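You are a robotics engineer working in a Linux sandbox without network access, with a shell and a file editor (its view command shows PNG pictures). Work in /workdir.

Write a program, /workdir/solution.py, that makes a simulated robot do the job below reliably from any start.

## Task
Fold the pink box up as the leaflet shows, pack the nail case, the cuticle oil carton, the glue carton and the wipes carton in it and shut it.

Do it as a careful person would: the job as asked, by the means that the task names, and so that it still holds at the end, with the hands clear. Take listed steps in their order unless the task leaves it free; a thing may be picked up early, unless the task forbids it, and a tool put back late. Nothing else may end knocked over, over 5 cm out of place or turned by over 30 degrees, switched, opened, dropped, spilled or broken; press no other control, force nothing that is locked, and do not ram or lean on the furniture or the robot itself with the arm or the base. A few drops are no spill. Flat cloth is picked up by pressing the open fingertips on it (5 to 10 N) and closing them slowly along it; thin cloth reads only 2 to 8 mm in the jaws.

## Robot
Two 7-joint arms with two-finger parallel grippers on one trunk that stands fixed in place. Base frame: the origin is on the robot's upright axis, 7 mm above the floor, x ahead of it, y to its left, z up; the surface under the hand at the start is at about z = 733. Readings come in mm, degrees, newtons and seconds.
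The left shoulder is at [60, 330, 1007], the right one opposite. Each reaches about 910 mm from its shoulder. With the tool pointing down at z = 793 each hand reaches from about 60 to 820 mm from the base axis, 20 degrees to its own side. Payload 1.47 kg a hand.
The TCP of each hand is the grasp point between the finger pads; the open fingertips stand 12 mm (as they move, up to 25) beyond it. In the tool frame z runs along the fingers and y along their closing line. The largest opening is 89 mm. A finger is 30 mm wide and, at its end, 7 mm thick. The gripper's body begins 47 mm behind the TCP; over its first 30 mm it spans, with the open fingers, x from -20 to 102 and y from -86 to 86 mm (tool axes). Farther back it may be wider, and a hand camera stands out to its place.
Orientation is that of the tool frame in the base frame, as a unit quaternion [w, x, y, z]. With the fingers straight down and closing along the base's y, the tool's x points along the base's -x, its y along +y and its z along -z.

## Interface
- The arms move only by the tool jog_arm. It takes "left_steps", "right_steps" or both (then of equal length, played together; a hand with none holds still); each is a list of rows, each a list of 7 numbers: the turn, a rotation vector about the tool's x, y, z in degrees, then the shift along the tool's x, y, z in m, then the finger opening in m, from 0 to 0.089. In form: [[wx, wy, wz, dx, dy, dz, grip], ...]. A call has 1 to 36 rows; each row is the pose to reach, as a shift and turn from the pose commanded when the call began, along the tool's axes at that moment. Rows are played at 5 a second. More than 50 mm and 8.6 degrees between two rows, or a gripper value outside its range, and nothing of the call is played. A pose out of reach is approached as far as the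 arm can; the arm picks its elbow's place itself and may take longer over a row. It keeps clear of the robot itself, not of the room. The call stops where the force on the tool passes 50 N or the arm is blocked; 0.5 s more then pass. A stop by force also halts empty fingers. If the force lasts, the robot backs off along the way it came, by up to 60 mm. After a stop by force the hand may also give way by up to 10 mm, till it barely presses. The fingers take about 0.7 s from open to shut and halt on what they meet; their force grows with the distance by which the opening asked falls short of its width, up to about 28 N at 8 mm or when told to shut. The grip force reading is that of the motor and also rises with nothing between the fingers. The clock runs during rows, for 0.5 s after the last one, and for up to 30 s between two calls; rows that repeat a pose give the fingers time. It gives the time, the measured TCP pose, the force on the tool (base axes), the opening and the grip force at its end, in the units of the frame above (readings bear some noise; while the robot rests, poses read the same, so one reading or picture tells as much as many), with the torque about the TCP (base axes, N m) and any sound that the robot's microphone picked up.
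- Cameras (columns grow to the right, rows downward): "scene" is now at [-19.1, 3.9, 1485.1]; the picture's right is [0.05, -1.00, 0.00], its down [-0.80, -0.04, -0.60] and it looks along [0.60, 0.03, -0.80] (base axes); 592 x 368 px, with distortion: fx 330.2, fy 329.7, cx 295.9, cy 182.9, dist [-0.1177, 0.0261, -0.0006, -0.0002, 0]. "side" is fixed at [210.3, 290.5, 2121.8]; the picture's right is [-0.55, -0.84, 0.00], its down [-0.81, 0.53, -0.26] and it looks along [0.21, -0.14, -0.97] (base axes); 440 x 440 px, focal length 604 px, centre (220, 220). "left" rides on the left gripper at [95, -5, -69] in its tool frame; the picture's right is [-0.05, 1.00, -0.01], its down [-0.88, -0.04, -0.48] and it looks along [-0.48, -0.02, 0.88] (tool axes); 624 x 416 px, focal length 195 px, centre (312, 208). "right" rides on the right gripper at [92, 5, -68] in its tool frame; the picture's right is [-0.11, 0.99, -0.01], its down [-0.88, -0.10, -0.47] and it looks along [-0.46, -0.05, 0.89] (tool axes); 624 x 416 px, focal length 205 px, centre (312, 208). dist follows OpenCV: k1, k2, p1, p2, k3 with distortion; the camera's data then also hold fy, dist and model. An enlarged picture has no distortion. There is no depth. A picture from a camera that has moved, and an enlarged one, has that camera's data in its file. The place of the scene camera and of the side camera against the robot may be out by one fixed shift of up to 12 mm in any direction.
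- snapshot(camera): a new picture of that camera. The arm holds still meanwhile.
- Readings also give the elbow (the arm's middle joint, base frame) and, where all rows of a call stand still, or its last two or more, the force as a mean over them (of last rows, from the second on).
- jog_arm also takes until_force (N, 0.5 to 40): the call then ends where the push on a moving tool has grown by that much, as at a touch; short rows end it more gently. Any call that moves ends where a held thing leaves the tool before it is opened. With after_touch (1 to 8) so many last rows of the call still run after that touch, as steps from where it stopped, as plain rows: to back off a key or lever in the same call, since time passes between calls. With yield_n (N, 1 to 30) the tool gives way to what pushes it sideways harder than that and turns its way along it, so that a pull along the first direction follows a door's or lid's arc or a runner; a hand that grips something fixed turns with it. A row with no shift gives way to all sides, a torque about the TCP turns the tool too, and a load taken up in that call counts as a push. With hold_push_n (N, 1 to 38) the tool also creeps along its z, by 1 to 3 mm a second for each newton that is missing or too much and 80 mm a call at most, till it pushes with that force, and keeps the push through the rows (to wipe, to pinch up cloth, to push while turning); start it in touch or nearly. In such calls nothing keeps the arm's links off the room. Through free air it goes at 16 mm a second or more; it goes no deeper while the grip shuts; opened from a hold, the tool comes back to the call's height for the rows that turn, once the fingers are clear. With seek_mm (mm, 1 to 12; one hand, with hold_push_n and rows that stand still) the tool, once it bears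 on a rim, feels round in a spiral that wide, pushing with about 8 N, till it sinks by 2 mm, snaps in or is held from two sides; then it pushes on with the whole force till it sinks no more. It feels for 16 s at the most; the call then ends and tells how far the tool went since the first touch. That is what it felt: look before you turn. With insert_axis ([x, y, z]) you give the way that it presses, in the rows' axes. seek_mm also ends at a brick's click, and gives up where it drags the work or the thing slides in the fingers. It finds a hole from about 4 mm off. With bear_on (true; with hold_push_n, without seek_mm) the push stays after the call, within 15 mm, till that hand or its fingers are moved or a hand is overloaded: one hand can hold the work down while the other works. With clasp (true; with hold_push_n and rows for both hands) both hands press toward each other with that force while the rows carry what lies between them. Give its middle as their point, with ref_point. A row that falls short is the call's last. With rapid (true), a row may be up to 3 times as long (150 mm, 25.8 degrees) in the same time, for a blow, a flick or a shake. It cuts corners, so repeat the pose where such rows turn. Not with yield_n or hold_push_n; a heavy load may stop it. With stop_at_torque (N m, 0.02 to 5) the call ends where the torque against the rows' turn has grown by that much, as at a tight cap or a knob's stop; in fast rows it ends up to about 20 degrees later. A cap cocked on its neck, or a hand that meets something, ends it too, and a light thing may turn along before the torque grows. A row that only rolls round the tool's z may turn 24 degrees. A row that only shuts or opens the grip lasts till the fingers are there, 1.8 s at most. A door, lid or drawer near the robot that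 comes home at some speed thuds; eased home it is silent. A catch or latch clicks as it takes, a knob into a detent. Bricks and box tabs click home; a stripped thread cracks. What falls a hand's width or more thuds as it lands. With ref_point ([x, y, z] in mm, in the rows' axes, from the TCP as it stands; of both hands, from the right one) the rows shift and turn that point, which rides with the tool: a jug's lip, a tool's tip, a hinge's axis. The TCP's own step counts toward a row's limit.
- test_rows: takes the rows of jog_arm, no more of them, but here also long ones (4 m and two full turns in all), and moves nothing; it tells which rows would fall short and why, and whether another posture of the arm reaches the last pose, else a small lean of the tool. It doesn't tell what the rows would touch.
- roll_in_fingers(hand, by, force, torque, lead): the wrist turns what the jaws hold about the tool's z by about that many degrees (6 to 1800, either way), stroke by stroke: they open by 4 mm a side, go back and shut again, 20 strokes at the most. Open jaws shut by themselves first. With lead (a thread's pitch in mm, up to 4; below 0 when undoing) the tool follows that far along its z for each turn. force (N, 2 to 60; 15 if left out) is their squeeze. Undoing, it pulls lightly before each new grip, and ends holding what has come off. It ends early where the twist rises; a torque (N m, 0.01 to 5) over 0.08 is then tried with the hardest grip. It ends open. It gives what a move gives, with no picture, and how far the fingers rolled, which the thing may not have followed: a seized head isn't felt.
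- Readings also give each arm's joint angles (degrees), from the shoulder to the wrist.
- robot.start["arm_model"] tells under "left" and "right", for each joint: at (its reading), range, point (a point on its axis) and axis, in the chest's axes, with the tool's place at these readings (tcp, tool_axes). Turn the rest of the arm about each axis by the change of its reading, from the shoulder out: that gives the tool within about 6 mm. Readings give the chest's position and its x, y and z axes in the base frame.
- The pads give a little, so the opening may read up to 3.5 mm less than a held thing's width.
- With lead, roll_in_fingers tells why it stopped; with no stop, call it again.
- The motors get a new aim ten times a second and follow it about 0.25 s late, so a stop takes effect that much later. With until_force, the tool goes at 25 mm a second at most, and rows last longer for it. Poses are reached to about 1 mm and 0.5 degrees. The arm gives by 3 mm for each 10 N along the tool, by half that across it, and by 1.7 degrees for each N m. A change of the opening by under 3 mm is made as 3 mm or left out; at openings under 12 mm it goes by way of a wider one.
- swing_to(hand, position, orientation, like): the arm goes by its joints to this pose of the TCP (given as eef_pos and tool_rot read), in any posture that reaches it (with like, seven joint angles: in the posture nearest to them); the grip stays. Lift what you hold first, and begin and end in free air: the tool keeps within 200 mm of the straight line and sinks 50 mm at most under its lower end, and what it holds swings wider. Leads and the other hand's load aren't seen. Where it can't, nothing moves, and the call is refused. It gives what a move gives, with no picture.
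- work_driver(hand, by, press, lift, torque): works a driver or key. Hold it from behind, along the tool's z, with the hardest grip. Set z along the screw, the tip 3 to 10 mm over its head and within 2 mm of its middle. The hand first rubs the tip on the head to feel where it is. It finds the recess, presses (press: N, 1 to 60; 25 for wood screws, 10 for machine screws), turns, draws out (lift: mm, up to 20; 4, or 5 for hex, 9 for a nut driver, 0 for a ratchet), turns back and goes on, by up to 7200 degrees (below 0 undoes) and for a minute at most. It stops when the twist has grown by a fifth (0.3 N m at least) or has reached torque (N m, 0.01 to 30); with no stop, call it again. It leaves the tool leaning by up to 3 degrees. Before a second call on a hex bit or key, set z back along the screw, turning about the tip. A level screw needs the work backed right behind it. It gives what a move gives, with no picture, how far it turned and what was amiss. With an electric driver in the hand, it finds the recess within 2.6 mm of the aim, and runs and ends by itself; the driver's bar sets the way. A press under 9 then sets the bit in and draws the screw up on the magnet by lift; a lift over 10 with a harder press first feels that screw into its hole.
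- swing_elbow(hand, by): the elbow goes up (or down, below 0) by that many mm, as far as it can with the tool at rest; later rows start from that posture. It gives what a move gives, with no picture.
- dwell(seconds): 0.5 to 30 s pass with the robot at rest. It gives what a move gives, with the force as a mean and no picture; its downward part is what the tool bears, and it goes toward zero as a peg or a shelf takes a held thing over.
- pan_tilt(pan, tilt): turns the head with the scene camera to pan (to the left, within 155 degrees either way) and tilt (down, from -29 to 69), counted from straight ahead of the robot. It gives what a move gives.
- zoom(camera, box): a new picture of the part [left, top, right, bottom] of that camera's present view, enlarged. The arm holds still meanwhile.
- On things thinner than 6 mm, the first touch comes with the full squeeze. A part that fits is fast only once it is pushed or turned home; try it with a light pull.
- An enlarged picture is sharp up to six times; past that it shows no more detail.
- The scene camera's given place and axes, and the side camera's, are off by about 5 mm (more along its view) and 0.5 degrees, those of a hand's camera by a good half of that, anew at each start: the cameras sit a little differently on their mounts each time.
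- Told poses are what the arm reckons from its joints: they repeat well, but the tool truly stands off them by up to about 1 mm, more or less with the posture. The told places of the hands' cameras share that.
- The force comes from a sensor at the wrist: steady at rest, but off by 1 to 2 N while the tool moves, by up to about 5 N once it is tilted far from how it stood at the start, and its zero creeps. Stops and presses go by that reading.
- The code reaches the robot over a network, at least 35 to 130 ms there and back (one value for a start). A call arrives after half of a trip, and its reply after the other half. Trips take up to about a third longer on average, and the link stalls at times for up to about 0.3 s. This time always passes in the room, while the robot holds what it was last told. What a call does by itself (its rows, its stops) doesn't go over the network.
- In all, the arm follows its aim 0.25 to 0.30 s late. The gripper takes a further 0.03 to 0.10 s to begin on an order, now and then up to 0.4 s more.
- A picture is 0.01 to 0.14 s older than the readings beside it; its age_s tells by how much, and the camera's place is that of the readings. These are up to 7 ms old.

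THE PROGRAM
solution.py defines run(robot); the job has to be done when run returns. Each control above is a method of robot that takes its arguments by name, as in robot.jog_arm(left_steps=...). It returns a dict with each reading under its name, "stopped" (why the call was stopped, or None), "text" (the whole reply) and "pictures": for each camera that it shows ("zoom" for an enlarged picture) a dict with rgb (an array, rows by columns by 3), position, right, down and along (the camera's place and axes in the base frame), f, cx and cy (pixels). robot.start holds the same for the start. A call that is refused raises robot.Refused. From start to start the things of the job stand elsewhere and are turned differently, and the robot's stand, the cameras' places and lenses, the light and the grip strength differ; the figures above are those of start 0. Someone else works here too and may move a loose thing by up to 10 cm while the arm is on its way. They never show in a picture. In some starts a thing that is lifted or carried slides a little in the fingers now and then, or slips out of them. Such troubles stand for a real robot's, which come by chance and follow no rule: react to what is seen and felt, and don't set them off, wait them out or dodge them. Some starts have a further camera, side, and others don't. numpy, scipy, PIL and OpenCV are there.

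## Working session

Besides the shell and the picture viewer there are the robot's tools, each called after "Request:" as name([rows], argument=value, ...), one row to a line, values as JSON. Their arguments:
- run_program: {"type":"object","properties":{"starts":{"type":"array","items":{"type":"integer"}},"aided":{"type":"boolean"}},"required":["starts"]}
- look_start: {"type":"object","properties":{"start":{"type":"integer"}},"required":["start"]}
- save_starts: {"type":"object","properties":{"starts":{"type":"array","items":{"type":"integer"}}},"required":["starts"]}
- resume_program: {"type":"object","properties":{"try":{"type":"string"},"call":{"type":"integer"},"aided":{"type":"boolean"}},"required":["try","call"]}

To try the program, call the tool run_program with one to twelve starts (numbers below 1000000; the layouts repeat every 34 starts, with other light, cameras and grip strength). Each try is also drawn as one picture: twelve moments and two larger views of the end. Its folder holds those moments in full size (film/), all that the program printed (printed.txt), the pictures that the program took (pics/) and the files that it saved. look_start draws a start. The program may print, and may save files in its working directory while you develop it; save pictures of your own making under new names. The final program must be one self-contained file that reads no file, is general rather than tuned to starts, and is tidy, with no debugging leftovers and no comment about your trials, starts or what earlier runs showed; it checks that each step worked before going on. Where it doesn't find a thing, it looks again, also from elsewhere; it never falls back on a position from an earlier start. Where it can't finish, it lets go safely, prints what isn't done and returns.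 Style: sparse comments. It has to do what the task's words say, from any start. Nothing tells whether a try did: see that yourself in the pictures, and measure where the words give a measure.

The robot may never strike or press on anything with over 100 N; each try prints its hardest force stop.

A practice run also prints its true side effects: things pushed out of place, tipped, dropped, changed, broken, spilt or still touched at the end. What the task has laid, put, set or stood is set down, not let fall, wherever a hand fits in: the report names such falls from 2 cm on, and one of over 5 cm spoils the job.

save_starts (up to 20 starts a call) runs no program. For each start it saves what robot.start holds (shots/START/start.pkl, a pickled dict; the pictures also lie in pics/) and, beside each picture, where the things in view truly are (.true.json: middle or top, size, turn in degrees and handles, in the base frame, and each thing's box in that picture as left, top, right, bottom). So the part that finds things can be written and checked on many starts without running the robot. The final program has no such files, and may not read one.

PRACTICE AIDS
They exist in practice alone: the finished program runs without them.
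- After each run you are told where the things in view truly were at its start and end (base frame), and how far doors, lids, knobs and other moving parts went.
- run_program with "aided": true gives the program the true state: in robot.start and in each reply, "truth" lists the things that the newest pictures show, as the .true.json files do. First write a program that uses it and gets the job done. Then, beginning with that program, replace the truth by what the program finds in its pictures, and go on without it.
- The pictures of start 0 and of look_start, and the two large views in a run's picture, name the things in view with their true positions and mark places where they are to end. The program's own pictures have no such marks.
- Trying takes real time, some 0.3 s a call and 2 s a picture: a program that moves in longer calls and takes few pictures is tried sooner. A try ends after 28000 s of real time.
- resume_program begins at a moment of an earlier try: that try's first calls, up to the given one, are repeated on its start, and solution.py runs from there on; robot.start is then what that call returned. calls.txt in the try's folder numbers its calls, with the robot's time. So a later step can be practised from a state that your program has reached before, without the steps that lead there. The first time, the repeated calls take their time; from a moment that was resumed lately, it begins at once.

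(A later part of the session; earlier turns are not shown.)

```bash
cd /workdir && wc -l src/*.py && cat src/mk.sh src/rs.sh && cat src/1_motion.py
```

```text
  352 src/1_motion.py
  111 src/2_model.py
  164 src/3_vision.py
   83 src/4_eyes.py
  111 src/5_table.py
   82 src/6_items.py
  371 src/7_fold.py
  359 src/8_lid.py
   42 src/9_run.py
    9 src/dev_e.py
   71 src/dev_rec.py
 1755 total
#!/bin/bash
cd /workdir/src; cat [0-9]_*.py "$@" > ../solution.py; python3 -m py_compile ../solution.py
#!/bin/bash
# rs.sh TRY CALL [steps]: logging build that resumes
/workdir/src/mk.sh dev_rec.py; echo "RESUME=('$1',$2); UPTO=${3:-None}" >> /workdir/solution.py
"""Fold the post box as the leaflet shows, pack the four items and shut it.

Lengths are in mm, angles in degrees and forces in N. The box frame has its origin on the
table under the middle of the base, u towards the far side wall and v towards the lid.
"""
import contextlib
import itertools
import re

import cv2
import numpy as np
from scipy import ndimage, optimize
from scipy.spatial.transform import Rotation

X, Y, Z = np.eye(3)
OPEN = 88.8
PAD = 15.0
NAIL = 4.2
WRIST = 245.0


class Failed(Exception):
    """A step did not work."""


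def vec(*values):
    return np.array(values, float)


def norm(v):
    return np.linalg.norm(v, axis=-1)


def unit(v):
    return v / norm(v)[..., None]


def sincos(angle):
    return np.sin(np.radians(angle)), np.cos(np.radians(angle))


def heading(v):
    return np.degrees(np.arctan2(v[1], v[0]))


def wrap(angle, period=360):
    return (angle + period / 2) % period - period / 2


def rotvec(degrees):
    return cv2.Rodrigues(np.radians(degrees))[0]


def rot(axis, angle):
    return rotvec(unit(axis) * angle)


def turn_between(a, b):
    return Rotation.from_matrix(a.T @ b).as_rotvec(degrees=True)


def frame(z, x):
    z = unit(z)
    x = unit(x - z * (x @ z))
    return np.column_stack([x, np.cross(z, x), z])


def grid(a, b):
    return np.stack(np.meshgrid(a, b, indexing='ij'), -1).astype(float)


def lifted(points, z):
    points = np.asarray(points, float)
    return np.concatenate([points, np.full(points.shape[:-1] + (1,), z)], -1)


def tip(opening):
    """How far the fingertips stand beyond the TCP."""
    return np.sqrt(55 ** 2 - (opening / 2 - 9) ** 2) - 29.9


def lowest(R):
    """From the TCP to the lowest point of the shut fingertips."""
    down = -np.sign(R[2]) * (abs(R[2]) > 0.03)
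    return R @ vec(PAD * down[0], NAIL * down[1], tip(0))


# ---------------------------------------------------------------- arms

class Chain:
    """Kinematics of one arm."""

    GAINS = vec(1500, 1500, 1000, 1000, 1000, 800, 800)

    def __init__(self, start, name):
        model = start['arm_model'][name]
        chest, origin = np.array(start['chest axes']).T, vec(*start['chest position'])
        self.zero = vec(*model['at'])
        self.low, self.high = np.array(model['range']).T
        self.points = np.array(model['point']) @ chest.T + origin
        self.axes = unit(np.array(model['axis']) @ chest.T)
        self.tcp = chest @ model['tcp'] + origin
        self.tool = Rotation.from_matrix(chest @ np.array(model['tool_axes']).T).as_matrix()
        self.shoulder = vec(*self.points[0, :2], self.points[1, 2])

    def forward(self, joints):
        R, shift, points, axes = np.eye(3), np.zeros(3), [], []
        for point, axis, angle in zip(self.points, self.axes, joints - self.zero):
            points.append(R @ point + shift)
            axes.append(R @ axis)
            R = R @ rotvec(axis * angle)
            shift = points[-1] - R @ point
        return R @ self.tcp + shift, R @ self.tool, np.array(points), np.array(axes)

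    def descend(self, p, R, joints):
        for k in range(60):
            p0, R0, points, axes = self.forward(joints)
            error = np.r_[(p - p0) / 300, np.radians(R0 @ turn_between(R0, R))]
            J = np.vstack([np.cross(axes, p0 - points).T / 300, axes.T])
            inverse = J.T @ np.linalg.inv(J @ J.T + (1e-4 + 0.02 * error @ error) * np.eye(6))
            elbow_up = np.eye(7)[2] * np.radians(-0.2 * joints[2]) * (k < 50)
            step = inverse @ (error - J @ elbow_up) + elbow_up
            if norm(error) < 1e-3 and abs(step).max() < 2e-3:
                break
            joints = joints + np.degrees(step) * min(1, 0.4 / abs(step).max())
            joints = np.clip(joints, self.low + 2, self.high - 2)
        return 1000 * norm(error) + abs(joints[2]) + 0.2 * abs(joints[4]), joints

    def solve(self, p, R):
        """Joint angles of the elbow-up posture at this pose."""
        base = heading(p - WRIST * R[:, 2] - self.shoulder) * self.axes[0, 2]
        tries = [self.descend(p, R, vec(base, 10, 0, 80, 0, 70, roll)) for roll in (0, -120, 120)]
        return min(tries, key=lambda t: t[0])[1]

    def stretch(self, p, R):
        """By how much the pose is beyond easy reach; below 0 within it."""
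        arm = p - WRIST * R[:, 2] - self.shoulder
        return np.hypot(arm @ R[:, 2], norm(np.cross(arm, R[:, 2])) - 76) - 635

    def ease(self, p, R, *rest):
        """Lean the hand about its fingertips until the pose is within reach."""
        axis = np.cross(R[:, 2], p - WRIST * R[:, 2] - self.shoulder)
        for lean in range(41):
            leant = rot(axis, lean) @ R
            moved = p + 22 * (R - leant)[:, 2]
            if self.stretch(moved, leant) < 0:
                break
        return (moved, leant, *rest)

    def compliance(self, joints):
        """How far the fingertips give for each newton."""
        p, R, points, axes = self.forward(joints)
        J = np.cross(axes, p + 20 * R[:, 2] - points).T
        return J @ np.diag(0.001 / self.GAINS) @ J.T + R @ np.diag([0.15, 0.15, 0.3]) @ R.T


class Hand:
    """One arm.

    A waypoint is (position, orientation, opening); what is left out stays as it is.
    A bare number between waypoints sets the length of the rows that follow.
    """

    def __init__(self, rig, name):
        self.rig, self.name = rig, name
        self.chain = Chain(rig.reply, name)
        self.aim = (self.pos, self.R, self.opening)
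        self.press, self.loaded = None, False

    def read(self, key):
        return np.array(self.rig.reply[f'{self.name}_{key}'], float)

    @property
    def pos(self):
        return self.read('eef_pos')

    @property
    def R(self):
        return Rotation.from_quat(np.roll(self.read('tool_rot'), -1)).as_matrix()

    @property
    def opening(self):
        return float(self.read('opening'))

    @property
    def force(self):
        return self.read('mean force' if f'{self.name}_mean force' in self.rig.reply else 'wrist_force')

    @property
    def give(self):
        return self.chain.compliance(self.read('joint angles'))

    def spheres(self):
        """The arm's rough shape, as rows of centre and radius."""
        joints = self.chain.forward(self.read('joint angles'))[2]
        p, (x, y, z), half = self.pos, self.R.T, self.opening / 2
        links = [(joints[0], joints[3], 70), (joints[3], joints[5], 70), (p - 90 * z, p - 260 * z, 50)]
        links += [(p + s * (half + 6) * y + 6 * z, p + s * (half + 18) * y - 45 * z, 19) for s in (-1, 1)]
        return np.vstack([lifted(np.linspace(a, b, 7), radius) for a, b, radius in links])

    def sync(self):
        self.aim = (self.pos, self.R, self.aim[2])

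    def miss(self):
        """How far the hand is from its aim, beyond what its load explains."""
        return max(norm(self.aim[0] - self.pos), 1.6 * norm(turn_between(self.aim[1], self.R))) - norm(self.force)

    def rows(self, way, turn=8.4):
        poses, last, step = [], self.aim, 40
        for point in way:
            if np.isscalar(point):
                step = point
                continue
            p, R, opening = (old if new is None else new for old, new in itertools.zip_longest(last, point))
            spin = turn_between(last[1], R)
            count = int(np.ceil(max(norm(p - last[0]) / step, norm(spin) / turn, 1) - 1e-6))
            before = last[2] if min(last[2], opening) >= 12 else opening
            for k in np.arange(1, count + 1) / count:
                poses.append((last[0] + k * (p - last[0]), last[1] @ rotvec(k * spin), before + k * (opening - before)))
            last = poses[-1]
        return poses

    def move(self, *way, turn=8.4, **options):
        return self.rig.play({self: self.rows(way, turn)}, **options)

    def shift(self, by, step=25, **options):
        return self.move(step, (self.aim[0] + by,), **options)

    def route(self, p, R, opening=None):
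        """A straight way to the pose that rolls the wrist within its range."""
        if norm(turn_between(self.aim[1], R)) < 60:
            return [(p, R, opening)]
        now, goal = self.read('joint angles'), self.chain.solve(p, R)
        halfway = self.chain.forward((now + goal) / 2)[1]
        halfway = frame(self.aim[1][:, 2] + R[:, 2], halfway[:, 0])
        return [((self.aim[0] + p) / 2, halfway, opening), (p, R, opening)]

    def fly(self, p, R, opening=None, over=0, **options):
        """Rise to the height `over`, cross and come down to the pose."""
        here = self.aim[0]
        way = [(vec(*here[:2], over),)] * int(here[2] < over - 1)
        way += self.route(vec(*p[:2], max(p[2], over)), R, opening)
        way = [(vec(*w[0][:2], max(w[0][2], over)), *w[1:]) for w in way]
        return self.move(*way, *[(), 25, (p,)] * int(p[2] < over - 1), **options)

    def swing(self, p, R):
        self.rig.call('swing_to', hand=self.name, position=p.tolist(),
                      orientation=np.roll(Rotation.from_matrix(R).as_quat(), 1).tolist(),
                      like=self.chain.solve(p, R).tolist())
        self.sync()

    def bear_on(self, p, force):
        self.press = self.give @ Z * -force
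        self.move(15, (p + 8 * Z,), (), 3, (p,), (), 5, (p + self.press,))
        self.move((), (), (), hold_push_n=force, bear_on=True, insert_axis=(-Z @ self.aim[1]).tolist())

    def let_go(self):
        if self.press is not None:
            press, self.press = self.press, None
            self.aim = (self.pos + press, *self.aim[1:])
            self.move(8, (self.pos - 0.1 * press,), (self.pos - 0.1 * press + 10 * Z,))
            self.sync()

    def release(self):
        self.loaded = False
        self.move(2, (self.aim[0] + 0.8 * Z,), (None, None, self.opening + 10), ())

    def meet_edge(self, p, out, push, depth):
        """Land beside a flat edge and push against it; tell how far from p it was felt.

        Where no table lies beside the edge, the finger goes `depth` below the table's level.
        """
        beside = p + 5 * out
        self.move(15, (beside + 8 * Z,), (beside + 4 * Z,))
        idle = self.force
        for below in (1, 2.2, 3.4):
            self.move(2, (beside - below * Z,))
            landed = self.force[2] - idle[2] > 1.5
            if landed:
                break
        else:
            self.move(2, (beside - depth * Z,))
        give = self.give
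        self.shift(-7.5 * out, 3)
        for _ in range(9):
            force = self.force - idle
            if force @ out > 0.88 * push:
                return self.aim[0] + give @ force - p
            if (p - self.pos) @ out > 13:
                break
            rise = (force[2] - 2.5) * landed
            change = give @ (out * max(1.3 * (force @ out - push), -9) + Z * rise)
            self.shift(vec(*change[:2], min(change[2], give[2, 2] * rise)), 3)
        raise Failed("the card's edge was not felt")


class Rig:
    """The robot, its latest readings and its two hands."""

    def __init__(self, robot):
        self.robot, self.reply = robot, robot.start
        self.left, self.right = self.hands = Hand(self, 'left'), Hand(self, 'right')
        self.clicks = 0

    def call(self, control, **arguments):
        try:
            self.reply = getattr(self.robot, control)(**arguments)
        except self.robot.Refused as refusal:
            raise Failed(refusal) from None
        self.clicks += ''.join(re.findall('heard:.*', self.reply['text'])).count('click')
        return self.reply['stopped']

    def wait(self, seconds):
        self.call('dwell', seconds=seconds)

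    def play(self, poses, **options):
        """Play poses for one or both hands; tell whether a touch ended them."""
        total, done = max(map(len, poses.values())), 0
        while done < total:
            count, steps = min(36, total - done), {}
            for hand, rows in poses.items():
                p0, R0, _ = hand.aim
                rows = [rows[min(k, len(rows) - 1)] for k in range(done, done + count)]
                steps[hand.name + '_steps'] = [
                    np.r_[turn_between(R0, R), (p - p0) @ R0 / 1000, np.clip(opening, 0, 89) / 1000].tolist()
                    for p, R, opening in rows]
                hand.aim = rows[-1]
            why = self.call('jog_arm', **steps, **options)
            slipped = why and 'left the tool' in why
            for hand in poses:
                if why or 'hold_push_n' in options:
                    hand.sync()
                elif (miss := hand.miss()) > 2:
                    hand.sync()
                    if miss > 12:
                        raise Failed(f'the {hand.name} arm fell short')
                if hand.loaded and (slipped or hand.read('gripper_force') < 2):
                    hand.loaded = False
                    raise Failed('the item slipped out of the fingers')
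            if slipped:
                row = re.search(r'row (\d+)', why)
                count = max(1, int(row.group(1)) - 1) if row else 1
            elif why and 'until_force' in options and 'its limit' not in why:
                return True
            elif why:
                raise Failed(why)
            done += count
        return False

    def together(self, left, right):
        self.play({self.left: self.left.rows(left), self.right: self.right.rows(right)})
```

```bash
cd /workdir && cat src/7_fold.py
```

```text
# ---------------------------------------------------------------- folding

class Bench:
    """What all steps share: the robot, the eyes and a hand that holds the box down."""

    def __init__(self, robot):
        self.rig = Rig(robot)
        self.left, self.right = self.rig.hands
        self.eyes = Eyes(self.rig)
        self.table = self.pinned = None
        self.retries, self.lid_in_hand = 0, False

    @property
    def box(self):
        return self.eyes.box

    def height(self, above):
        return self.box.origin[2] + above

    def pin(self, hand, spot, slope, force=32):
        """Hold the box down at a spot, the hand leaning along v by this slope."""
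        if self.pinned == (hand, spot):
            return
        self.unpin()
        for _ in range(3):
            R = self.box.R @ frame(vec(0, slope, -1), X)
            p = self.box.at(*spot) - lowest(R)
            hand.fly(p + 30 * Z, R, 0, over=self.height(105))
            self.eyes.look()
            if norm(self.box.at(*spot) - lowest(R) - p) < 5:
                hand.bear_on(self.box.at(*spot) - lowest(R), force)
                self.pinned = hand, spot
                return
        raise Failed('the box keeps moving')

    def unpin(self):
        self.pinned = None
        for hand in self.rig.hands:
            hand.let_go()

    def stand_by(self, hand, u, v, z=150):
        hand.fly(*hand.chain.ease(self.box.at(u, v, z), frame(-Z, self.box.u)), over=self.height(110))

    def withdraw(self):
        """Take both hands off the work, the one that holds it down last."""
        self.pinned, self.lid_in_hand = None, False
        for hand in sorted(self.rig.hands, key=lambda hand: hand.press is not None):
            with contextlib.suppress(Failed):
                hand.let_go()
                if hand.loaded:
                    hand.shift(-100 * Z, 4, until_force=3)
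                    hand.release()
                p, R = hand.pos, hand.R
                hand.move(5, (p, R), (p, R, hand.opening + 12 * (1 < hand.opening < 75)))
                if p[2] < self.height(300):
                    back, R = hand.chain.ease(p - (70 if p[2] > self.height(90) else 35) * R[:, 2], R)
                    hand.move(15, (back, R), 25, hand.chain.ease(vec(*back[:2], max(back[2], self.height(140))), R))

    def parking(self, hand, shift=0):
        return vec(560, 330 if hand is self.left else -170, 1130) + shift, frame(vec(0.4, 0, -1), X)

    def park(self, shift=0):
        self.rig.together(*(hand.route(*self.parking(hand, shift)) for hand in self.rig.hands))

    def untwist(self):
        """Bring the elbow of a free arm back up if it has drifted far to one side."""
        for hand in self.rig.hands:
            if hand.press is None and not self.lid_in_hand and abs(hand.read('joint angles')[2]) > 65:
                with contextlib.suppress(Failed):
                    hand.fly(*self.parking(hand), over=self.height(150))
                hand.swing(*self.parking(hand))


class Setup(Bench):
    def survey(self):
        rig, eyes = self.rig, self.eyes
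        for hand in rig.hands:
            hand.swing(*self.parking(hand))
        eyes.find_blank()
        middle = self.box.at(0, 80, 0)
        eyes.face(middle - 120 * Y)
        overviews = [eyes.snapshot('left'), eyes.snapshot('right')]
        for y in (-350, 250):
            corners = [middle + vec(x, y + side, 0) for x in (-250, 330) for side in (-300, 300)]
            overviews.append(eyes.zoom(eyes.scene, corners))
        views = overviews + [eyes.zoom(eyes.scene, self.box.corners())]
        x, y, z = min(middle[0], 540), middle[1], self.height(190)
        for left, right, lean in ((75, -70, 0.4), (-30, 35, 0.1)):
            rig.together(
                self.left.route(vec(x, y + 110, z), frame(vec(lean, 0, -1), rot(Z, left) @ X), OPEN),
                self.right.route(vec(x, min(y - 240, 160), z), frame(vec(lean, 0.1, -1), rot(Z, right) @ X), OPEN))
            rig.wait(0.5)
            views += [eyes.snapshot('left'), eyes.snapshot('right')]
        eyes.calibrate(views, 8, (25, 15, 7, 3))
        self.feel_table()
        eyes.calibrate(views, 0.01, (5, 2))
        self.table = Table(overviews, self.box)

    def feel_table(self):
        hand, box = self.left, self.box
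        p = box.at(0, 0, CARD + tip(0))
        hand.fly(p + 14 * Z, frame(-Z, X), 0, over=self.height(60))
        if not hand.move(2, (p - 12 * Z,), until_force=3):
            raise Failed('the table was not felt')
        level = hand.pos[2] - tip(0) - CARD - 0.2
        hand.shift(90 * Z)
        if abs(self.eyes.look().box.local(hand.pos)[:2]).max() > 80:
            raise Failed('the box was moved')
        self.eyes.box = Box(vec(*box.origin[:2], level), box.yaw)

    def slide(self):
        """Bring the blank to where both hands can work on it."""
        for strokes in range(8):
            self.eyes.look()
            plan = Planner(self.rig, self.table, self.box)
            if plan.gain < 5 + 2 * strokes or not plan.path:
                return
            self.stroke([self.box] + plan.path)
        raise Failed('the flat box could not be slid into reach')

    def stroke(self, path):
        """Press two fingertips on the blank and take it along as much of the path as they can."""
        spots = lifted([(u, v) for v in (-165, -115, -55, 0, 55, 115, 195, 235, 275)
                        for u in (-105, -55, 0, 55, 105) if abs(u) < 60 or v > -140], CARD)
        tracks = np.array([spots @ box.R.T + box.origin for box in path])
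        leans = frame(vec(0.25, -0.25, -1), X), frame(vec(0.3, 0.6, -1), X)
        free = (self.table.inside(tracks) > 25) & (self.table.clearance(tracks) > 60)
        left, right = (free & (hand.chain.stretch(tracks - lowest(R), R) < -10) & (tracks[..., 0] > 330)
                       for hand, R in zip(self.rig.hands, leans))
        apart = tracks[:, :, None] - tracks[:, None]
        good = left[:, :, None] & right[:, None] & (apart[..., 1] > 130) & (norm(apart) > 200)
        lengths = good.cumprod(0).sum(0)
        pair = np.unravel_index((lengths - abs(apart[..., 1].mean(0) - 290) / 1000).argmax(), lengths.shape)
        if lengths[pair] < 2:
            raise Failed('the flat box is out of reach')
        tracks = [tracks[:lengths[pair], k] - lowest(R) for k, R in zip(pair, leans)]
        self.rig.together(*(hand.route(track[0] + 60 * Z, R, 0) for hand, track, R in zip(self.rig.hands, tracks, leans)))
        self.eyes.look()
        if norm(self.box.origin - path[0].origin) + 3 * abs(self.box.yaw - path[0].yaw) > 8:
            return
        ways = []
        for hand, track in zip(self.rig.hands, tracks):
            pressed = track + hand.give @ Z * -14
            pressed = ndimage.uniform_filter1d(np.pad(pressed, [(1, 1), (0, 0)], 'edge').repeat(2, 0), 5, 0)
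            ways.append([15, (track[0] + 6 * Z,), (), (track[0],), 40, *[(p,) for p in pressed], (), (),
                         (track[-1] + 3 * Z,), (track[-1] + 80 * Z,)])
        self.rig.together(*ways)
        self.eyes.box = path[lengths[pair] - 1]


class Walls(Bench):
    def side(self, s):
        hand, name = self.left, ('side', s)
        if not self.pinned:
            hand.fly(self.box.at(s * 90, 110, 120), frame(-Z, self.box.v), OPEN, over=self.height(110))
        self.pin(self.right, (0, -25, CARD), 0.7)
        if self.box.angles[name] < 12:
            self.lift_side(s)
        out, rest = s * self.box.u, self.box.angles[name]
        R, finger = self.side_grip(s)
        hinge, length = self.box.at(s * SIDE_U, 35, 0) - finger, SIDE_END - SIDE_U
        beside = hinge + out * (length + 6) + 4 * Z
        hand.fly(beside, R, OPEN, over=self.height(85) * (norm(hand.pos - beside) > 40))
        give, overlap = hand.give, min(12, length * sincos(rest)[0] - 3)

        def pushing(angle):
            sin, cos = sincos(angle)
            across = cos * Z - sin * out
            if angle < 90:
                grip = give @ (cos * out + sin * Z) * 7 * cos ** 2
                return hinge + out * (length * cos + 1.5 * sin) + Z * max(length * sin - overlap, 3) - grip, across
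            return hinge + (length - 9) * (cos * out + sin * Z) + 1.5 * (Z - across), across

        # The crease keeps only about six tenths of the fold, and needs a few seconds to set.
        over = 151 + 3 * min(self.retries, 3) * (rest > 60)
        hand.move(6, pushing(rest)[:1], (),
                  *[(p + 5 * give @ across,) for p, across in map(pushing, [*np.arange(rest + 4, over - 2, 8), over])])
        p, across = pushing(over)
        for _ in range(3):
            hand.move(2, (hand.aim[0] + give @ across * ((p - hand.pos) @ across) / (across @ give @ across),), ())
        self.rig.wait(7)
        hand.move(10, (p + 25 * out + 22 * Z,), (p + 50 * out + 22 * Z,), (p + 50 * out + 55 * Z,),
                  30, (p + 30 * out + 100 * Z,))
        ears = ('ear', s, -1), ('ear', s, 1)
        self.eyes.look(*({name: angle, **dict.fromkeys(ears, ear)}
                         for angle, ear in ((89, -24), (78, -10), (55, -1), (25, -1), (0, 0))))
        self.expect(name, 85, 100)

    def side_grip(self, s):
        R = frame(-Z - 0.065 * s * self.box.u, self.box.v)
        return R, R @ vec(0, s * OPEN / 2, tip(OPEN))

    def lift_side(self, s):
        """Raise a flat side wall by friction on its cut edge, far enough to get a finger under it."""
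        hand, out, push = self.left, s * self.box.u, 17 + 2 * min(self.retries, 2)
        R, finger = self.side_grip(s)
        hinge, length = self.box.at(s * SIDE_U, 35, 0) - finger, SIDE_END - SIDE_U
        hand.fly(hinge + out * (length + 5) + 60 * Z, R, OPEN, over=self.height(75))
        felt = hinge + hand.meet_edge(hinge + out * length, out, push, self.edge_depth())
        give, way = hand.give, []
        for angle in np.degrees(np.cumsum(np.r_[0, 0.8 + 0.12 * np.arange(21)]) / length):
            sin, cos = sincos(angle)
            along, across = cos * out + sin * Z, cos * Z - sin * out
            way.append((felt + length * along + give @ (5.5 * min(1, angle / 16) * across - push * along),))
        hand.move(6, *way)
        hand.move(10, (felt + (length + 8) * along,), (felt + (length + 8) * out + (length * sin + 4) * Z,),
                  (felt + (length + 8) * out + 15 * Z,))
        self.eyes.look({('side', s): 20}, {('side', s): 0})
        self.expect(('side', s), 12, 40)

    def edge_depth(self):
        return -0.8 if self.retries % 2 else 1.5

    def expect(self, name, low, high):
        if not low <= self.box.angles[name] <= high:
            raise Failed(f'it stands at {self.box.angles[name]:.0f} degrees')

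    def ear(self, s, t):
        hand, name = self.left, ('ear', s, t)
        self.pin(self.right, *(((0, -25, CARD), 0.7) if t > 0 else ((0, -178, CARD), 0.7, 20)))
        box = self.box
        R, hinge, over = frame(-Z, box.v), vec(s * SIDE_U, t * EAR_V, 9), self.height(85)

        def pose(angle, radius, jaw, opening, lead=0.0):
            sin, cos = sincos(angle)
            pad = hinge + vec(s * (1.5 * cos - radius * sin + lead), t * (radius * cos + 1.5 * sin + PAD), 0)
            return hand.chain.ease(box.at(*pad) + jaw * s * opening / 2 * box.u + tip(opening) * Z, R, opening)

        def outer(angle):
            return pose(angle, 42, -1, 45)

        def inner(angle, opening=55):
            return pose(angle, 38, 1, opening, 12 * np.clip((100 - angle) / 20, 0, 1))

        if box.angles[name] < 35:
            hand.fly(*pose(0, 42, -1, 60, 38), over=over)
            hand.move(12, *map(outer, range(0, 91, 10)), (), (), 20, outer(60), outer(30))
        first = 55 if box.angles[name] > 74 else 15
        hand.fly(*inner(first), over=over)
        last = 160 + 3 * min(self.retries, 3) * (box.angles[name] > 74)
        gap = 38 * sincos(last)[0] + CARD
        hand.move(12, *map(inner, range(first + 9, 125, 12)), (), inner(140, 28 + gap / 2), inner(last, gap), ())
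        self.rig.wait(3)
        hand.move(30, inner(120, 40), inner(100, 50), inner(80), inner(55), (), 20, (inner(55)[0] + 80 * Z,))
        self.eyes.look(*({name: angle} for angle in (92, 78, 45, 105, 10, -24)))
        self.expect(name, 85, 104)

    def walk_under(self, hand, t, length, low, push):
        """Raise the front (t = -1) or the lid (t = 1) a little by its edge, then roll the
        finger so that its pad reaches below the edge. Gives the pose that follows the edge."""
        box = self.box
        out, hinge = t * box.v, box.at(PAD, t * WALL_V, 0)
        upright, give = frame(-Z - 0.045 * out, box.u), np.zeros((3, 3))

        def pose(angle, force, yaw, roll, rolled=1, lean=0):
            sin, cos = sincos(angle)
            along, across = cos * out + sin * Z, cos * Z - sin * out
            R = rot(box.u, -t * lean) @ rot(Z, -t * yaw) @ rot(box.v, -roll) @ upright
            edge = hinge + along * (length - 2.5 * min(1, (angle / 20) ** 2)) - 2 * PAD * rolled * box.u
            finger = vec(PAD - 2 * PAD * rolled, -t * OPEN / 2, tip(OPEN) - 11 * rolled)
            return edge - R @ finger + give @ (150 / length * min(1, angle / 16) * across - force * along), R

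        p, R = pose(0, 0, 3, 0, 0)
        hand.fly(p + 5 * out + 60 * Z, R, OPEN, over=self.height(100))
        hinge = hinge + hand.meet_edge(p, out, push, self.edge_depth())
        give = hand.give
        hand.move(20, *[pose(k * low, push, 3, 0, 0) for k in (0, 0.05, 0.1, 0.2, 0.3, 0.45, 0.6, 0.8, 1)],
                  *[pose(low, push, 3, roll, 0) for roll in range(3, 22, 3)],
                  pose(low, push, 0, 21, 0), pose(low, 6.5, -3, 21), pose(low, 6, -5, 21))
        if hand.force @ out < 2.5:
            raise Failed("the finger slipped off the card's edge")
        return pose

    @staticmethod
    def on_roll(front, top, inner, radius):
        """A point on the outer face of the inner wall, and the way it folds."""
        def ray(angle):
            return vec(0, -sincos(angle)[1], sincos(angle)[0])

        angle = front + top + inner
        point = vec(0, -WALL_V, 1.5) + 48 * ray(front) + 7 * ray(front + top) + radius * ray(angle)
        return point - 1.5 * ray(angle + 90), ray(angle + 90)

    def pin_for_front(self):
        if self.pinned != (self.left, (0, 45, CARD)):
            self.unpin()
            self.stand_by(self.left, 0, 70, 110)
            self.stand_by(self.right, 15, -190, 110)
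            self.pin(self.left, (0, 45, CARD), -0.45, 24)

    def look_at_front(self, *guesses):
        self.eyes.look(*(dict(zip(('front', 'top', 'inner'), guess)) for guess in guesses))

    def front_wall(self):
        hand = self.right
        self.pin_for_front()
        if self.box.angles['front'] < 7:
            pose = self.walk_under(hand, -1, -FRONT_END - WALL_V, 10, 8)
            hand.move(20, *[pose(angle, 6, -5, 21) for angle in range(12, 61, 3)])
            off = pose(60, 0, -5, 21)[0] + 12 * self.box.R @ vec(0, -0.5, 0.87)
            hand.move(15, (off,), (off - 60 * self.box.v,))
            self.look_at_front((16, 12, 12), (8, 6, 6), (28, 14, 14), (0, 0, 0))
            self.expect('front', 5, 60)
        box, give = self.box, hand.give

        def pushing(front, top, inner, force, lean):
            R = box.R @ rot(X, lean) @ frame(-Z, X)
            point, across = self.on_roll(front, top, inner, 34)
            return box.at(*point) - R @ vec(0, -NAIL, tip(0)) + give @ box.R @ across * force, R, 0

        p, R, _ = pushing(10, 5, 5, 0, 30)
        hand.move(20, (p - 25 * box.v + 40 * Z, R, 0), 15, (p - 25 * box.v,), (p,), 12,
                  *[pushing(a, 10, 9, 1.5, 30 - a / 5) for a in range(12, 91, 6)], (), (), 8,
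                  *[hand.chain.ease(*pushing(90, 0.65 * a, 0.35 * a, 3.5, max(0, 12 - a / 5))) for a in range(25, 96, 10)])
        self.rig.wait(3)
        hand.move(15, *[pushing(*angles, 0, 15) for angles in ((85, 40, 20), (60, 35, 20), (45, 25, 15))],
                  30, (box.at(0, -175, 120),))
        self.look_at_front((51, 54, 26), (45, 40, 20), (60, 60, 30), (30, 20, 15), (16, 12, 12))
        self.expect('front', 35, 75)

    def jaws(self, outer, lean, opening, force=(0, 0, 0)):
        """The right hand astride the front wall, its outer fingertip at this point."""
        box, hand = self.box, self.right
        for lean in lean + np.arange(12):
            R = box.R @ rot(X, lean) @ frame(-Z, X)
            p = box.at(*outer) - R @ vec(0, opening / 2, tip(opening))
            if hand.chain.stretch(p, R) < -5:
                break
        return p + hand.give @ box.R @ force, R, opening

    def pinch_roll(self):
        hand, jaws = self.right, self.jaws

        def rolled(angle):
            top = min(92, 0.7 * angle)
            inner = self.on_roll(90, top, angle - top, np.interp(angle, [125, 152], [37, 47]))[0]
            outer = vec(0, -93, min(38, inner[2]))
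            return jaws(outer, heading((inner - outer)[1:]), norm(inner - outer), (0, 2, -4 * (angle > 75)))

        hand.move(jaws((0, -150, 100), 35, OPEN), 15, jaws((0, -150, 25), 35, OPEN),
                  10, jaws((0, -120, 28), 35, OPEN), jaws((0, -93, 38), 35, OPEN, 2 * Y))
        hand.move(4, rolled(50), (), 30, *map(rolled, range(56, 153, 6)))
        for force in (4, 8, 12, 16, 20, 20):
            p, R, _ = jaws((0, -93, 6.5), 0, max(10, hand.opening - 12), -force * Y)
            hand.move(3, (p, R, 0), ())
            if hand.opening < 11.5:
                break
        gap = hand.opening
        p = jaws((0, -93, 7), 0, max(10, gap))[0]
        hand.move(3, (p,), (), (None, None, gap + 20), (), 15, (p + 55 * Z,))
        if gap >= 11.5:
            raise Failed('the inner wall does not go down')

    def roll_over(self):
        """Pinch the inner wall down over the ears, and press it until its tabs click into the base."""
        hand, home, sprung = self.right, (89.5, 82, 97), ((60, 70, 60), (51, 54, 26))
        self.pin_for_front()
        if self.retries:
            self.look_at_front(home, *sprung)
        if self.box.angles['front'] < 80:
            self.pinch_roll()
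        for u, force in ((0, 15), (-45, 22), (45, 22)):
            if self.rig.clicks < 2:
                p, R, _ = self.jaws((u, -86, 51), 0, 0)
                hand.fly(p + 10 * Z, R, 0, over=self.height(100))
                hand.move(4, (p,), (p - force * hand.give @ Z,), (), (), 10, (p,), (p + 30 * Z,))
        self.stand_by(hand, 0, -170)
        self.look_at_front(home, *sprung)
        self.expect('front', 85, 95)
        self.eyes.settle({**dict(zip(('front', 'top', 'inner'), home)), ('ear', -1, -1): 90, ('ear', 1, -1): 90})
```

```bash
cd /workdir && cat src/2_model.py src/4_eyes.py src/5_table.py src/9_run.py
```

```text
# ---------------------------------------------------------------- the box

CARD = 3.0
SIDE_U, WALL_V, EAR_V, LID_V, WING_U, FLAP_V = 86.5, 91.5, 88.2, 139.5, 82.0, 312.4
SIDE_END, FRONT_END, FLAP_END = 134.8, -192.9, 351.4


class Panel:
    """A convex piece of the flat blank, hinged to its parent."""

    def __init__(self, parent, hinge, out, outline):
        self.parent, self.hinge = parent, vec(*hinge, CARD / 2)
        self.axis = np.cross(vec(*out, 0), Z)
        self.outline = a = np.array(outline, float)
        b = np.roll(a, -1, 0)
        normals = unit((b - a)[:, ::-1] * (1, -1))
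        normals *= np.sign(((a - a.mean(0)) * normals).sum(1))[:, None]
        self.normals = np.vstack([Z, -Z, lifted(normals, 0)])
        self.offsets = np.r_[CARD, 0, (normals * a).sum(1)]
        marks = [(np.r_[p + (q - p) * k, z], np.r_[unit(q - p), 0])
                 for p, q in zip(a, b) for z in (0, CARD)
                 for k in np.linspace(0, 1, int(norm(q - p) / 5) + 2)[1:-1]]
        self.marks, self.tangents = map(np.array, zip(*marks))


def strip(v0, half0, v1, half1):
    return [(-half0, v0), (half0, v0), (half1, v1), (-half1, v1)]


def cut_blank():
    panels = {
        'base': Panel(None, (0, 0), (0, 1), strip(-WALL_V, SIDE_U, WALL_V, SIDE_U)),
        'front': Panel('base', (0, -WALL_V), (0, -1), strip(-WALL_V, 88, -LID_V, 88)),
        'top': Panel('front', (0, -LID_V), (0, -1), strip(-LID_V, 84, -146.4, 84)),
        'inner': Panel('top', (0, -146.4), (0, -1), strip(-146.4, 84, FRONT_END, 80.5)),
        'back': Panel('base', (0, WALL_V), (0, 1), strip(WALL_V, SIDE_U, LID_V, SIDE_U)),
        'lid': Panel('back', (0, LID_V), (0, 1), strip(LID_V, WING_U, FLAP_V, WING_U)),
        'flap': Panel('lid', (0, FLAP_V), (0, 1), strip(FLAP_V, 77, FLAP_END, 65.5))}
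    for s in (-1, 1):
        side = [(SIDE_U, -EAR_V), (SIDE_END, -EAR_V), (SIDE_END, EAR_V), (SIDE_U, EAR_V)]
        wing = [(WING_U, 145.3), (96, 151.3), (109, 164.5), (122, 190), (122, 290.2), (WING_U, 305.2)]
        panels['side', s] = Panel('base', (s * SIDE_U, 0), (s, 0), vec(*side) * (s, 1))
        panels['wing', s] = Panel('lid', (s * WING_U, 0), (s, 0), vec(*wing) * (s, 1))
        for t, end in ((-1, 148), (1, 143.5)):
            ear = [(89.8, EAR_V), (132.9, EAR_V), (132.9, end - 19.5), (123, end), (89.8, end)]
            panels['ear', s, t] = Panel(('side', s), (0, t * EAR_V), (0, t), vec(*ear) * (s, t))
    return panels


PANELS = cut_blank()


class Box:
    """Where the box is, and how far each panel is folded."""

    def __init__(self, origin, yaw, angles=None):
        self.origin, self.yaw, self.R = origin, yaw, rot(Z, yaw)
        self.u, self.v = self.R.T[:2]
        self.angles = dict(angles or dict.fromkeys(PANELS, 0.0))

    def at(self, *point):
        return self.origin + self.R @ vec(*point)

    def local(self, points):
        return (points - self.origin) @ self.R

    def folded(self, angles):
        return Box(self.origin, self.yaw, {**self.angles, **angles})

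    def frames(self):
        frames = {None: (self.R, self.origin)}
        for name, panel in PANELS.items():
            R, shift = frames[panel.parent]
            fold = R @ rotvec(panel.axis * self.angles[name])
            frames[name] = fold, shift + (R - fold) @ panel.hinge
        del frames[None]
        return frames

    def corners(self):
        return [lifted(PANELS[name].outline, CARD / 2) @ R.T + shift for name, (R, shift) in self.frames().items()]

    def cast(self, eye, targets):
        """For each ray: the share of the way at which it meets the card, and whether on a pink face."""
        depth, pink = np.full(len(targets), np.inf), np.zeros(len(targets), bool)
        for name, (R, shift) in self.frames().items():
            normals = PANELS[name].normals @ R.T
            rate = (targets - eye) @ normals.T + 1e-12
            share = (PANELS[name].offsets - normals @ (eye - shift)) / rate
            entries = np.where(rate < 0, share, 0)
            entry = entries.max(1)
            hit = (entry < np.where(rate > 0, share, np.inf).min(1)) & (entry < depth)
            depth[hit], pink[hit] = entry[hit], entries.argmax(1)[hit] < 2
        return depth, pink

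    def borders(self, eye, names):
        """Visible points where a pink face ends: panel number, point and tangent in the blank."""
        frames = self.frames()
        number = np.concatenate([np.full(len(PANELS[n].marks), list(PANELS).index(n)) for n in names])
        marks = np.vstack([PANELS[n].marks for n in names])
        tangents = np.vstack([PANELS[n].tangents for n in names])
        points = self.place(number, marks, frames)
        aside = 0.6 * unit(np.cross(self.place(number, marks + tangents, frames) - points, points - eye))
        depth, pink = (a.reshape(3, -1) for a in self.cast(eye, np.vstack([points, points + aside, points - aside])))
        seen = ((1 - depth[0]) * norm(points - eye) < 0.5) & (pink[1] != pink[2])
        return number[seen], marks[seen], (tangents * np.where(pink[1], 1, -1)[:, None])[seen]

    def place(self, number, marks, frames):
        turns, shifts = map(np.array, zip(*frames.values()))
        return np.einsum('nij,nj->ni', turns[number], marks) + shifts[number]


class Eyes:
    """Takes the pictures and keeps track of the box."""

    def __init__(self, rig):
        self.rig = rig
        self.cameras = {name: Camera(name) for name in ('scene', 'left', 'right')}
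        self.box = Box(vec(500, 150, 738), 0)
        self.scene, self.settled = None, set()

    def view(self, name, picture):
        table = lifted(grid(np.arange(380, 800, 12), np.arange(-350, 700, 12)), self.box.origin[2])
        arms = np.vstack([hand.spheres() for hand in self.rig.hands])
        return View(self.cameras[name], picture, arms).balance(table)

    def snapshot(self, name):
        return self.view(name, self.rig.robot.snapshot(camera=name)['pictures'][name])

    def zoom(self, view, points):
        pixels = view.project(np.vstack(points))
        middle = (pixels.min(0) + pixels.max(0)) / 2
        half = view.size / 2 * np.clip(((np.ptp(pixels, axis=0) + 12) / view.size).max(), 1 / 6, 1)
        middle = np.clip(middle, half, view.size - half)
        name, corners = view.camera.name, np.r_[middle - half, middle + half].round().astype(int).tolist()
        return self.view(name, self.rig.robot.zoom(camera=name, box=corners)['pictures']['zoom'])

    def face(self, point):
        ray = point - self.rig.robot.start['pictures']['scene']['position']
        self.rig.call('pan_tilt', pan=float(heading(ray)), tilt=float(min(68, -heading((norm(ray[:2]), ray[2])))))
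        self.scene = self.snapshot('scene')

    def find_blank(self):
        for y in (150, 500, -250):
            self.face(vec(550, y, self.box.origin[2]))
            score, box = search_box(self.scene, self.box, range(-180, 180, 4))
            if score > 0.65:
                self.box = box
                return
        raise Failed('the flat box is nowhere in sight')

    def calibrate(self, views, height_doubt, reaches):
        """Use the flat blank, seen from several sides, to find how each camera sits on its mount."""
        fit = Fit(self.box, views, PANELS, [], list(self.cameras.values()), height_doubt, reaches)
        if fit.support() < 0.65:
            for camera in self.cameras.values():
                camera.error = np.zeros(6)
            raise Failed('the views of the flat box do not agree')
        self.box = fit.box

    def look(self, *guesses):
        """Measure the box. Each guess is a set of hinge angles; the first is the likeliest."""
        box, guesses = self.box, guesses or [{}]
        views = [self.zoom(self.scene, box.corners() + box.folded(guesses[0]).corners()),
                 self.snapshot('left'), self.snapshot('right')]
        fit = self.best_fit(box, guesses, views, (7, 3, 2))
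        if fit.support() < 0.45:
            self.scene = self.snapshot('scene')
            found = search_box(self.scene, box.folded(guesses[0]), box.yaw + np.arange(-60, 61, 4))[1]
            views[0] = self.zoom(self.scene, box.corners() + found.corners())
            fits = [self.best_fit(Box(b.origin, b.yaw, box.angles), guesses, views, (14, 7, 3, 2)) for b in (found, box)]
            fit = max(fit, *fits, key=Fit.support)
        if norm(fit.box.origin - box.origin) > 4:
            again = self.best_fit(Box(fit.box.origin, fit.box.yaw, box.angles), guesses, views, (7, 3, 2))
            fit = max(fit, again, key=Fit.support)
        if fit.support() < 0.25:
            raise Failed('the box is not as expected in the pictures')
        self.box = fit.box
        return fit

    def settle(self, angles):
        self.box = self.box.folded(angles)
        self.settled |= set(angles)

    def best_fit(self, box, guesses, views, reaches):
        judged, fits = [name for guess in guesses for name in guess] or ['base'], []
        for name, panel in PANELS.items():
            judged += [name] * (panel.parent in judged)
        for guess in map(box.folded, guesses):
            loose = [name for name, angle in guess.angles.items() if angle and name not in self.settled]
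            fits.append(Fit(guess, views, PANELS, loose, reaches=reaches))
            if fits[-1].support(judged) > 0.75:
                break
        return max(fits, key=lambda fit: fit.support(judged) + 0.05 * (fit is fits[0]))

# ---------------------------------------------------------------- room to work

class Table:
    """The table's front edge and the free room on it, as seen round the flat blank."""

    CELL, CORNER = 2.5, vec(100, -600)

    def __init__(self, views, box):
        cells = self.CORNER + self.CELL * grid(range(400), range(680))
        points = lifted(cells, box.origin[2])
        rough, count = np.zeros((2, *cells.shape[:2]))
        for view in views:
            pixels = view.project(points)
            hidden = ndimage.binary_dilation(view.hidden(points[::8, ::8])).repeat(8, 0).repeat(8, 1)
            colour = view.sample(view.rgb / view.camera.white, pixels) + 0.02
            grey, smooth = cv2.GaussianBlur(colour.mean(2), (0, 0), 0.6), cv2.blur(colour, (5, 5))
            contrast = 1 - ndimage.minimum_filter(grey, 5) / ndimage.maximum_filter(grey, 5)
            tint = norm(np.log(smooth[..., ::2] / smooth[..., 1:2]))
            seen = view.shows(pixels, 3) & ~hidden
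            rough += seen * np.minimum(np.maximum(contrast, 1.6 * tint), 0.25)
            count += seen
        blank = np.zeros(rough.shape, np.uint8)
        for corners in box.corners():
            cv2.fillConvexPoly(blank, np.int32((corners[:, :2] - self.CORNER) / self.CELL)[:, ::-1], 1)
        known = (count > 0) & (ndimage.distance_transform_edt(1 - blank) > 4.5)
        plain = rough < 0.145 * count
        near = known & (norm(points - box.origin) < 550)
        self.find_edge(cells[near][::5], plain[near][::5], box.origin[:2])
        labels, _ = ndimage.label(known & ~plain & (self.inside(cells) > 15))
        things = ndimage.binary_erosion((labels > 0) & (np.bincount(labels.ravel())[labels] > 110))
        self.room = self.CELL * (ndimage.distance_transform_edt(~things) - ndimage.distance_transform_edt(things))

    def find_edge(self, cells, plain, origin):
        best = -np.inf
        for angle in np.arange(-55, 55, 0.5):
            normal = vec(*sincos(angle)[::-1])
            strips = np.clip(((cells - origin) @ normal + 450) // 5, 0, 105).astype(int)
            share = (np.bincount(strips, plain, 106) + 5) / (np.bincount(strips, None, 106) + 10)
            step = np.correlate(share, np.r_[[-1] * 6, -3, -3, 3, 3, [1] * 6])
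            if step.max() > best:
                best, self.normal, self.edge = step.max(), normal, origin @ normal + 5 * step.argmax() - 413

    def inside(self, points):
        return points[..., :2] @ self.normal - self.edge

    def clearance(self, points):
        i, j = np.moveaxis((points[..., :2] - self.CORNER) / self.CELL + 0.5, -1, 0).astype(int)
        room = self.room[i.clip(0, len(self.room) - 1), j.clip(0, self.room.shape[1] - 1)]
        return np.minimum(room, norm(points[..., :2]) - 110)


class Planner:
    """Chooses where the blank is best folded, and how to slide it there."""

    YAWS = np.arange(-180, 180, 5)
    MIDDLES = grid(range(330, 800, 10), range(-50, 650, 10))
    MIDDLE_V = 80

    def __init__(self, rig, table, box):
        self.rig, self.table, self.height = rig, table, box.origin[2]
        half = [(0, -196), (79, -196), (123, -148), (135, -128), (135, 124), (122, 290), (66, 352), (0, 352)]
        half = np.vstack([np.linspace(a, b, int(norm(vec(*a) - b) / 22) + 2) for a, b in zip(half, half[1:])])
        self.rim = np.vstack([half, half * (-1, 1), half[::3] * (0, 1)])
        toll, cost = map(np.array, zip(*(self.judge(self.MIDDLES, yaw) for yaw in self.YAWS)))
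        middle = box.at(0, self.MIDDLE_V, 0)[:2]
        start = (abs(wrap(self.YAWS - box.yaw)).argmin(),
                 *np.unravel_index(norm(self.MIDDLES - middle).argmin(), cost.shape[1:]))
        effort = np.full(cost.shape, np.inf, np.float32)
        effort[start] = 0
        for _ in range(80):
            beside = np.pad(np.pad(effort, [(1, 1), (0, 0), (0, 0)], 'wrap'), [(0, 0), (1, 1), (1, 1)], 'edge')
            for axis, by in itertools.product(range(3), (-1, 1)):
                effort = np.minimum(effort, np.roll(beside, by, axis)[1:-1, 1:-1, 1:-1] + toll)
        cell = np.unravel_index((cost + 0.15 * effort).argmin(), cost.shape)
        self.gain = self.judge(middle, box.yaw)[1] - 1.25 * cost[cell]
        self.path = []
        while cell != start:
            self.path.insert(0, self.pose(self.YAWS[cell[0]], self.MIDDLES[cell[1:]]))
            around = [tuple(np.add(cell, step) % cost.shape) for step in itertools.product((-1, 0, 1), repeat=3)]
            cell = min((c for c in around if abs(np.subtract(c, cell)[1:]).max() < 2), key=effort.__getitem__)

    def judge(self, middles, yaw):
        """What it costs to pass through these places, and to work at them."""
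        R, table, left, right = rot(Z, yaw), self.table, self.rig.left.chain, self.rig.right.chain

        def at(*points, z=0):
            return lifted(middles, self.height)[..., None, :] + lifted(vec(*points) - (0, self.MIDDLE_V), z) @ R.T

        def over(excess, scale):
            return (np.maximum(excess, 0).max(-1) / scale) ** 2

        toll = over(22 - table.clearance(at(*self.rim)), 3) + over(90 - table.inside(at((0, self.MIDDLE_V))), 5)
        down, leaning = frame(-Z, X), R @ frame(vec(0, -0.87, -1), X)
        cost = toll + over(18 - table.inside(at((-88, -93), (-88, 93), (-15, -190))), 2)
        hands = at((0, -215), (30, -215), (150, -160), (160, -120), (180, 35), (165, 140), (0, 400), (30, 400))
        cost += over(30 - table.clearance(hands), 5) + over(abs(vec(yaw - 5)) - 12, 8)
        cost += over(left.stretch(at((98, 35), (15, 314), z=20), down) + 25, 6)
        cost += over(left.stretch(at((108, -137), z=30), down) + 20, 12)
        cost += over(left.stretch(at((175, 160), z=180), down) + 15, 6)
        cost += over(left.stretch(at((0, 295), z=150), leaning) + 20, 6)
        cost += over(right.stretch(at((0, -80), z=40), down) + 35, 12)
        cost += over(290 - norm((at((-175, 160), (-110, 0), (-110, -140)) - left.shoulder)[..., :2]), 30)
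        for finger, overhang in (([(-146, 20), (-146, 50), (-130, 35)], 18), ([(0, 363), (30, 363), (15, 347)], 6)):
            depth = table.inside(at(*finger))
            cost += np.minimum(over(22 - depth, 5), overhang + over(depth + 18, 5)).clip(0, 25)
        return np.float32(1 + toll), cost

    def pose(self, yaw, middle):
        return Box(vec(*middle, self.height) - rot(Z, yaw) @ Y * self.MIDDLE_V, yaw)



# ---------------------------------------------------------------- the job

class Job(Setup, Lid, Packing):
    def steps(self):
        ends = ((-1, 'near'), (1, 'far'))
        steps = [('find the box', self.survey), ('bring the box into reach', self.slide)]
        steps += [(f'fold up the {end} side wall', self.side, s) for s, end in ends]
        steps += [(f'fold in the {end} back ear', self.ear, s, 1) for s, end in ends[::-1]]
        steps += [(f'fold in the {end} front ear', self.ear, s, -1) for s, end in ends]
        steps += [('fold up the front wall', self.front_wall), ('roll the inner wall over', self.roll_over)]
        steps += [('fold up the back wall', self.raise_lid)]
        steps += [(f'fold in the {end} wing of the lid', self.wing, s) for s, end in ends[::-1]]
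        steps += [('fold in the flap', self.flap), ('find the items', self.find_items, self.items[1])]
        steps += [('bring the box to the items', self.draw_near)]
        steps += [(f'pack the {item.name}', self.pack, item) for item in self.items]
        return steps + [('shut the lid', self.shut), ('move the hands clear', self.park)]

    def attempt(self, step, *arguments):
        for self.retries in range(6):
            try:
                if self.table:
                    self.untwist()
                step(*arguments)
                return True
            except Failed as error:
                print('Trouble:', error)
                self.withdraw()
        return False

    def do(self, steps):
        for done, (_, *step) in enumerate(steps):
            if not self.attempt(*step):
                print('Not done:', '; '.join(title for title, *_ in steps[done:]))
                return
        print('The box is folded, packed and shut.')


def run(robot):
    job = Job(robot)
    job.do(job.steps())
```

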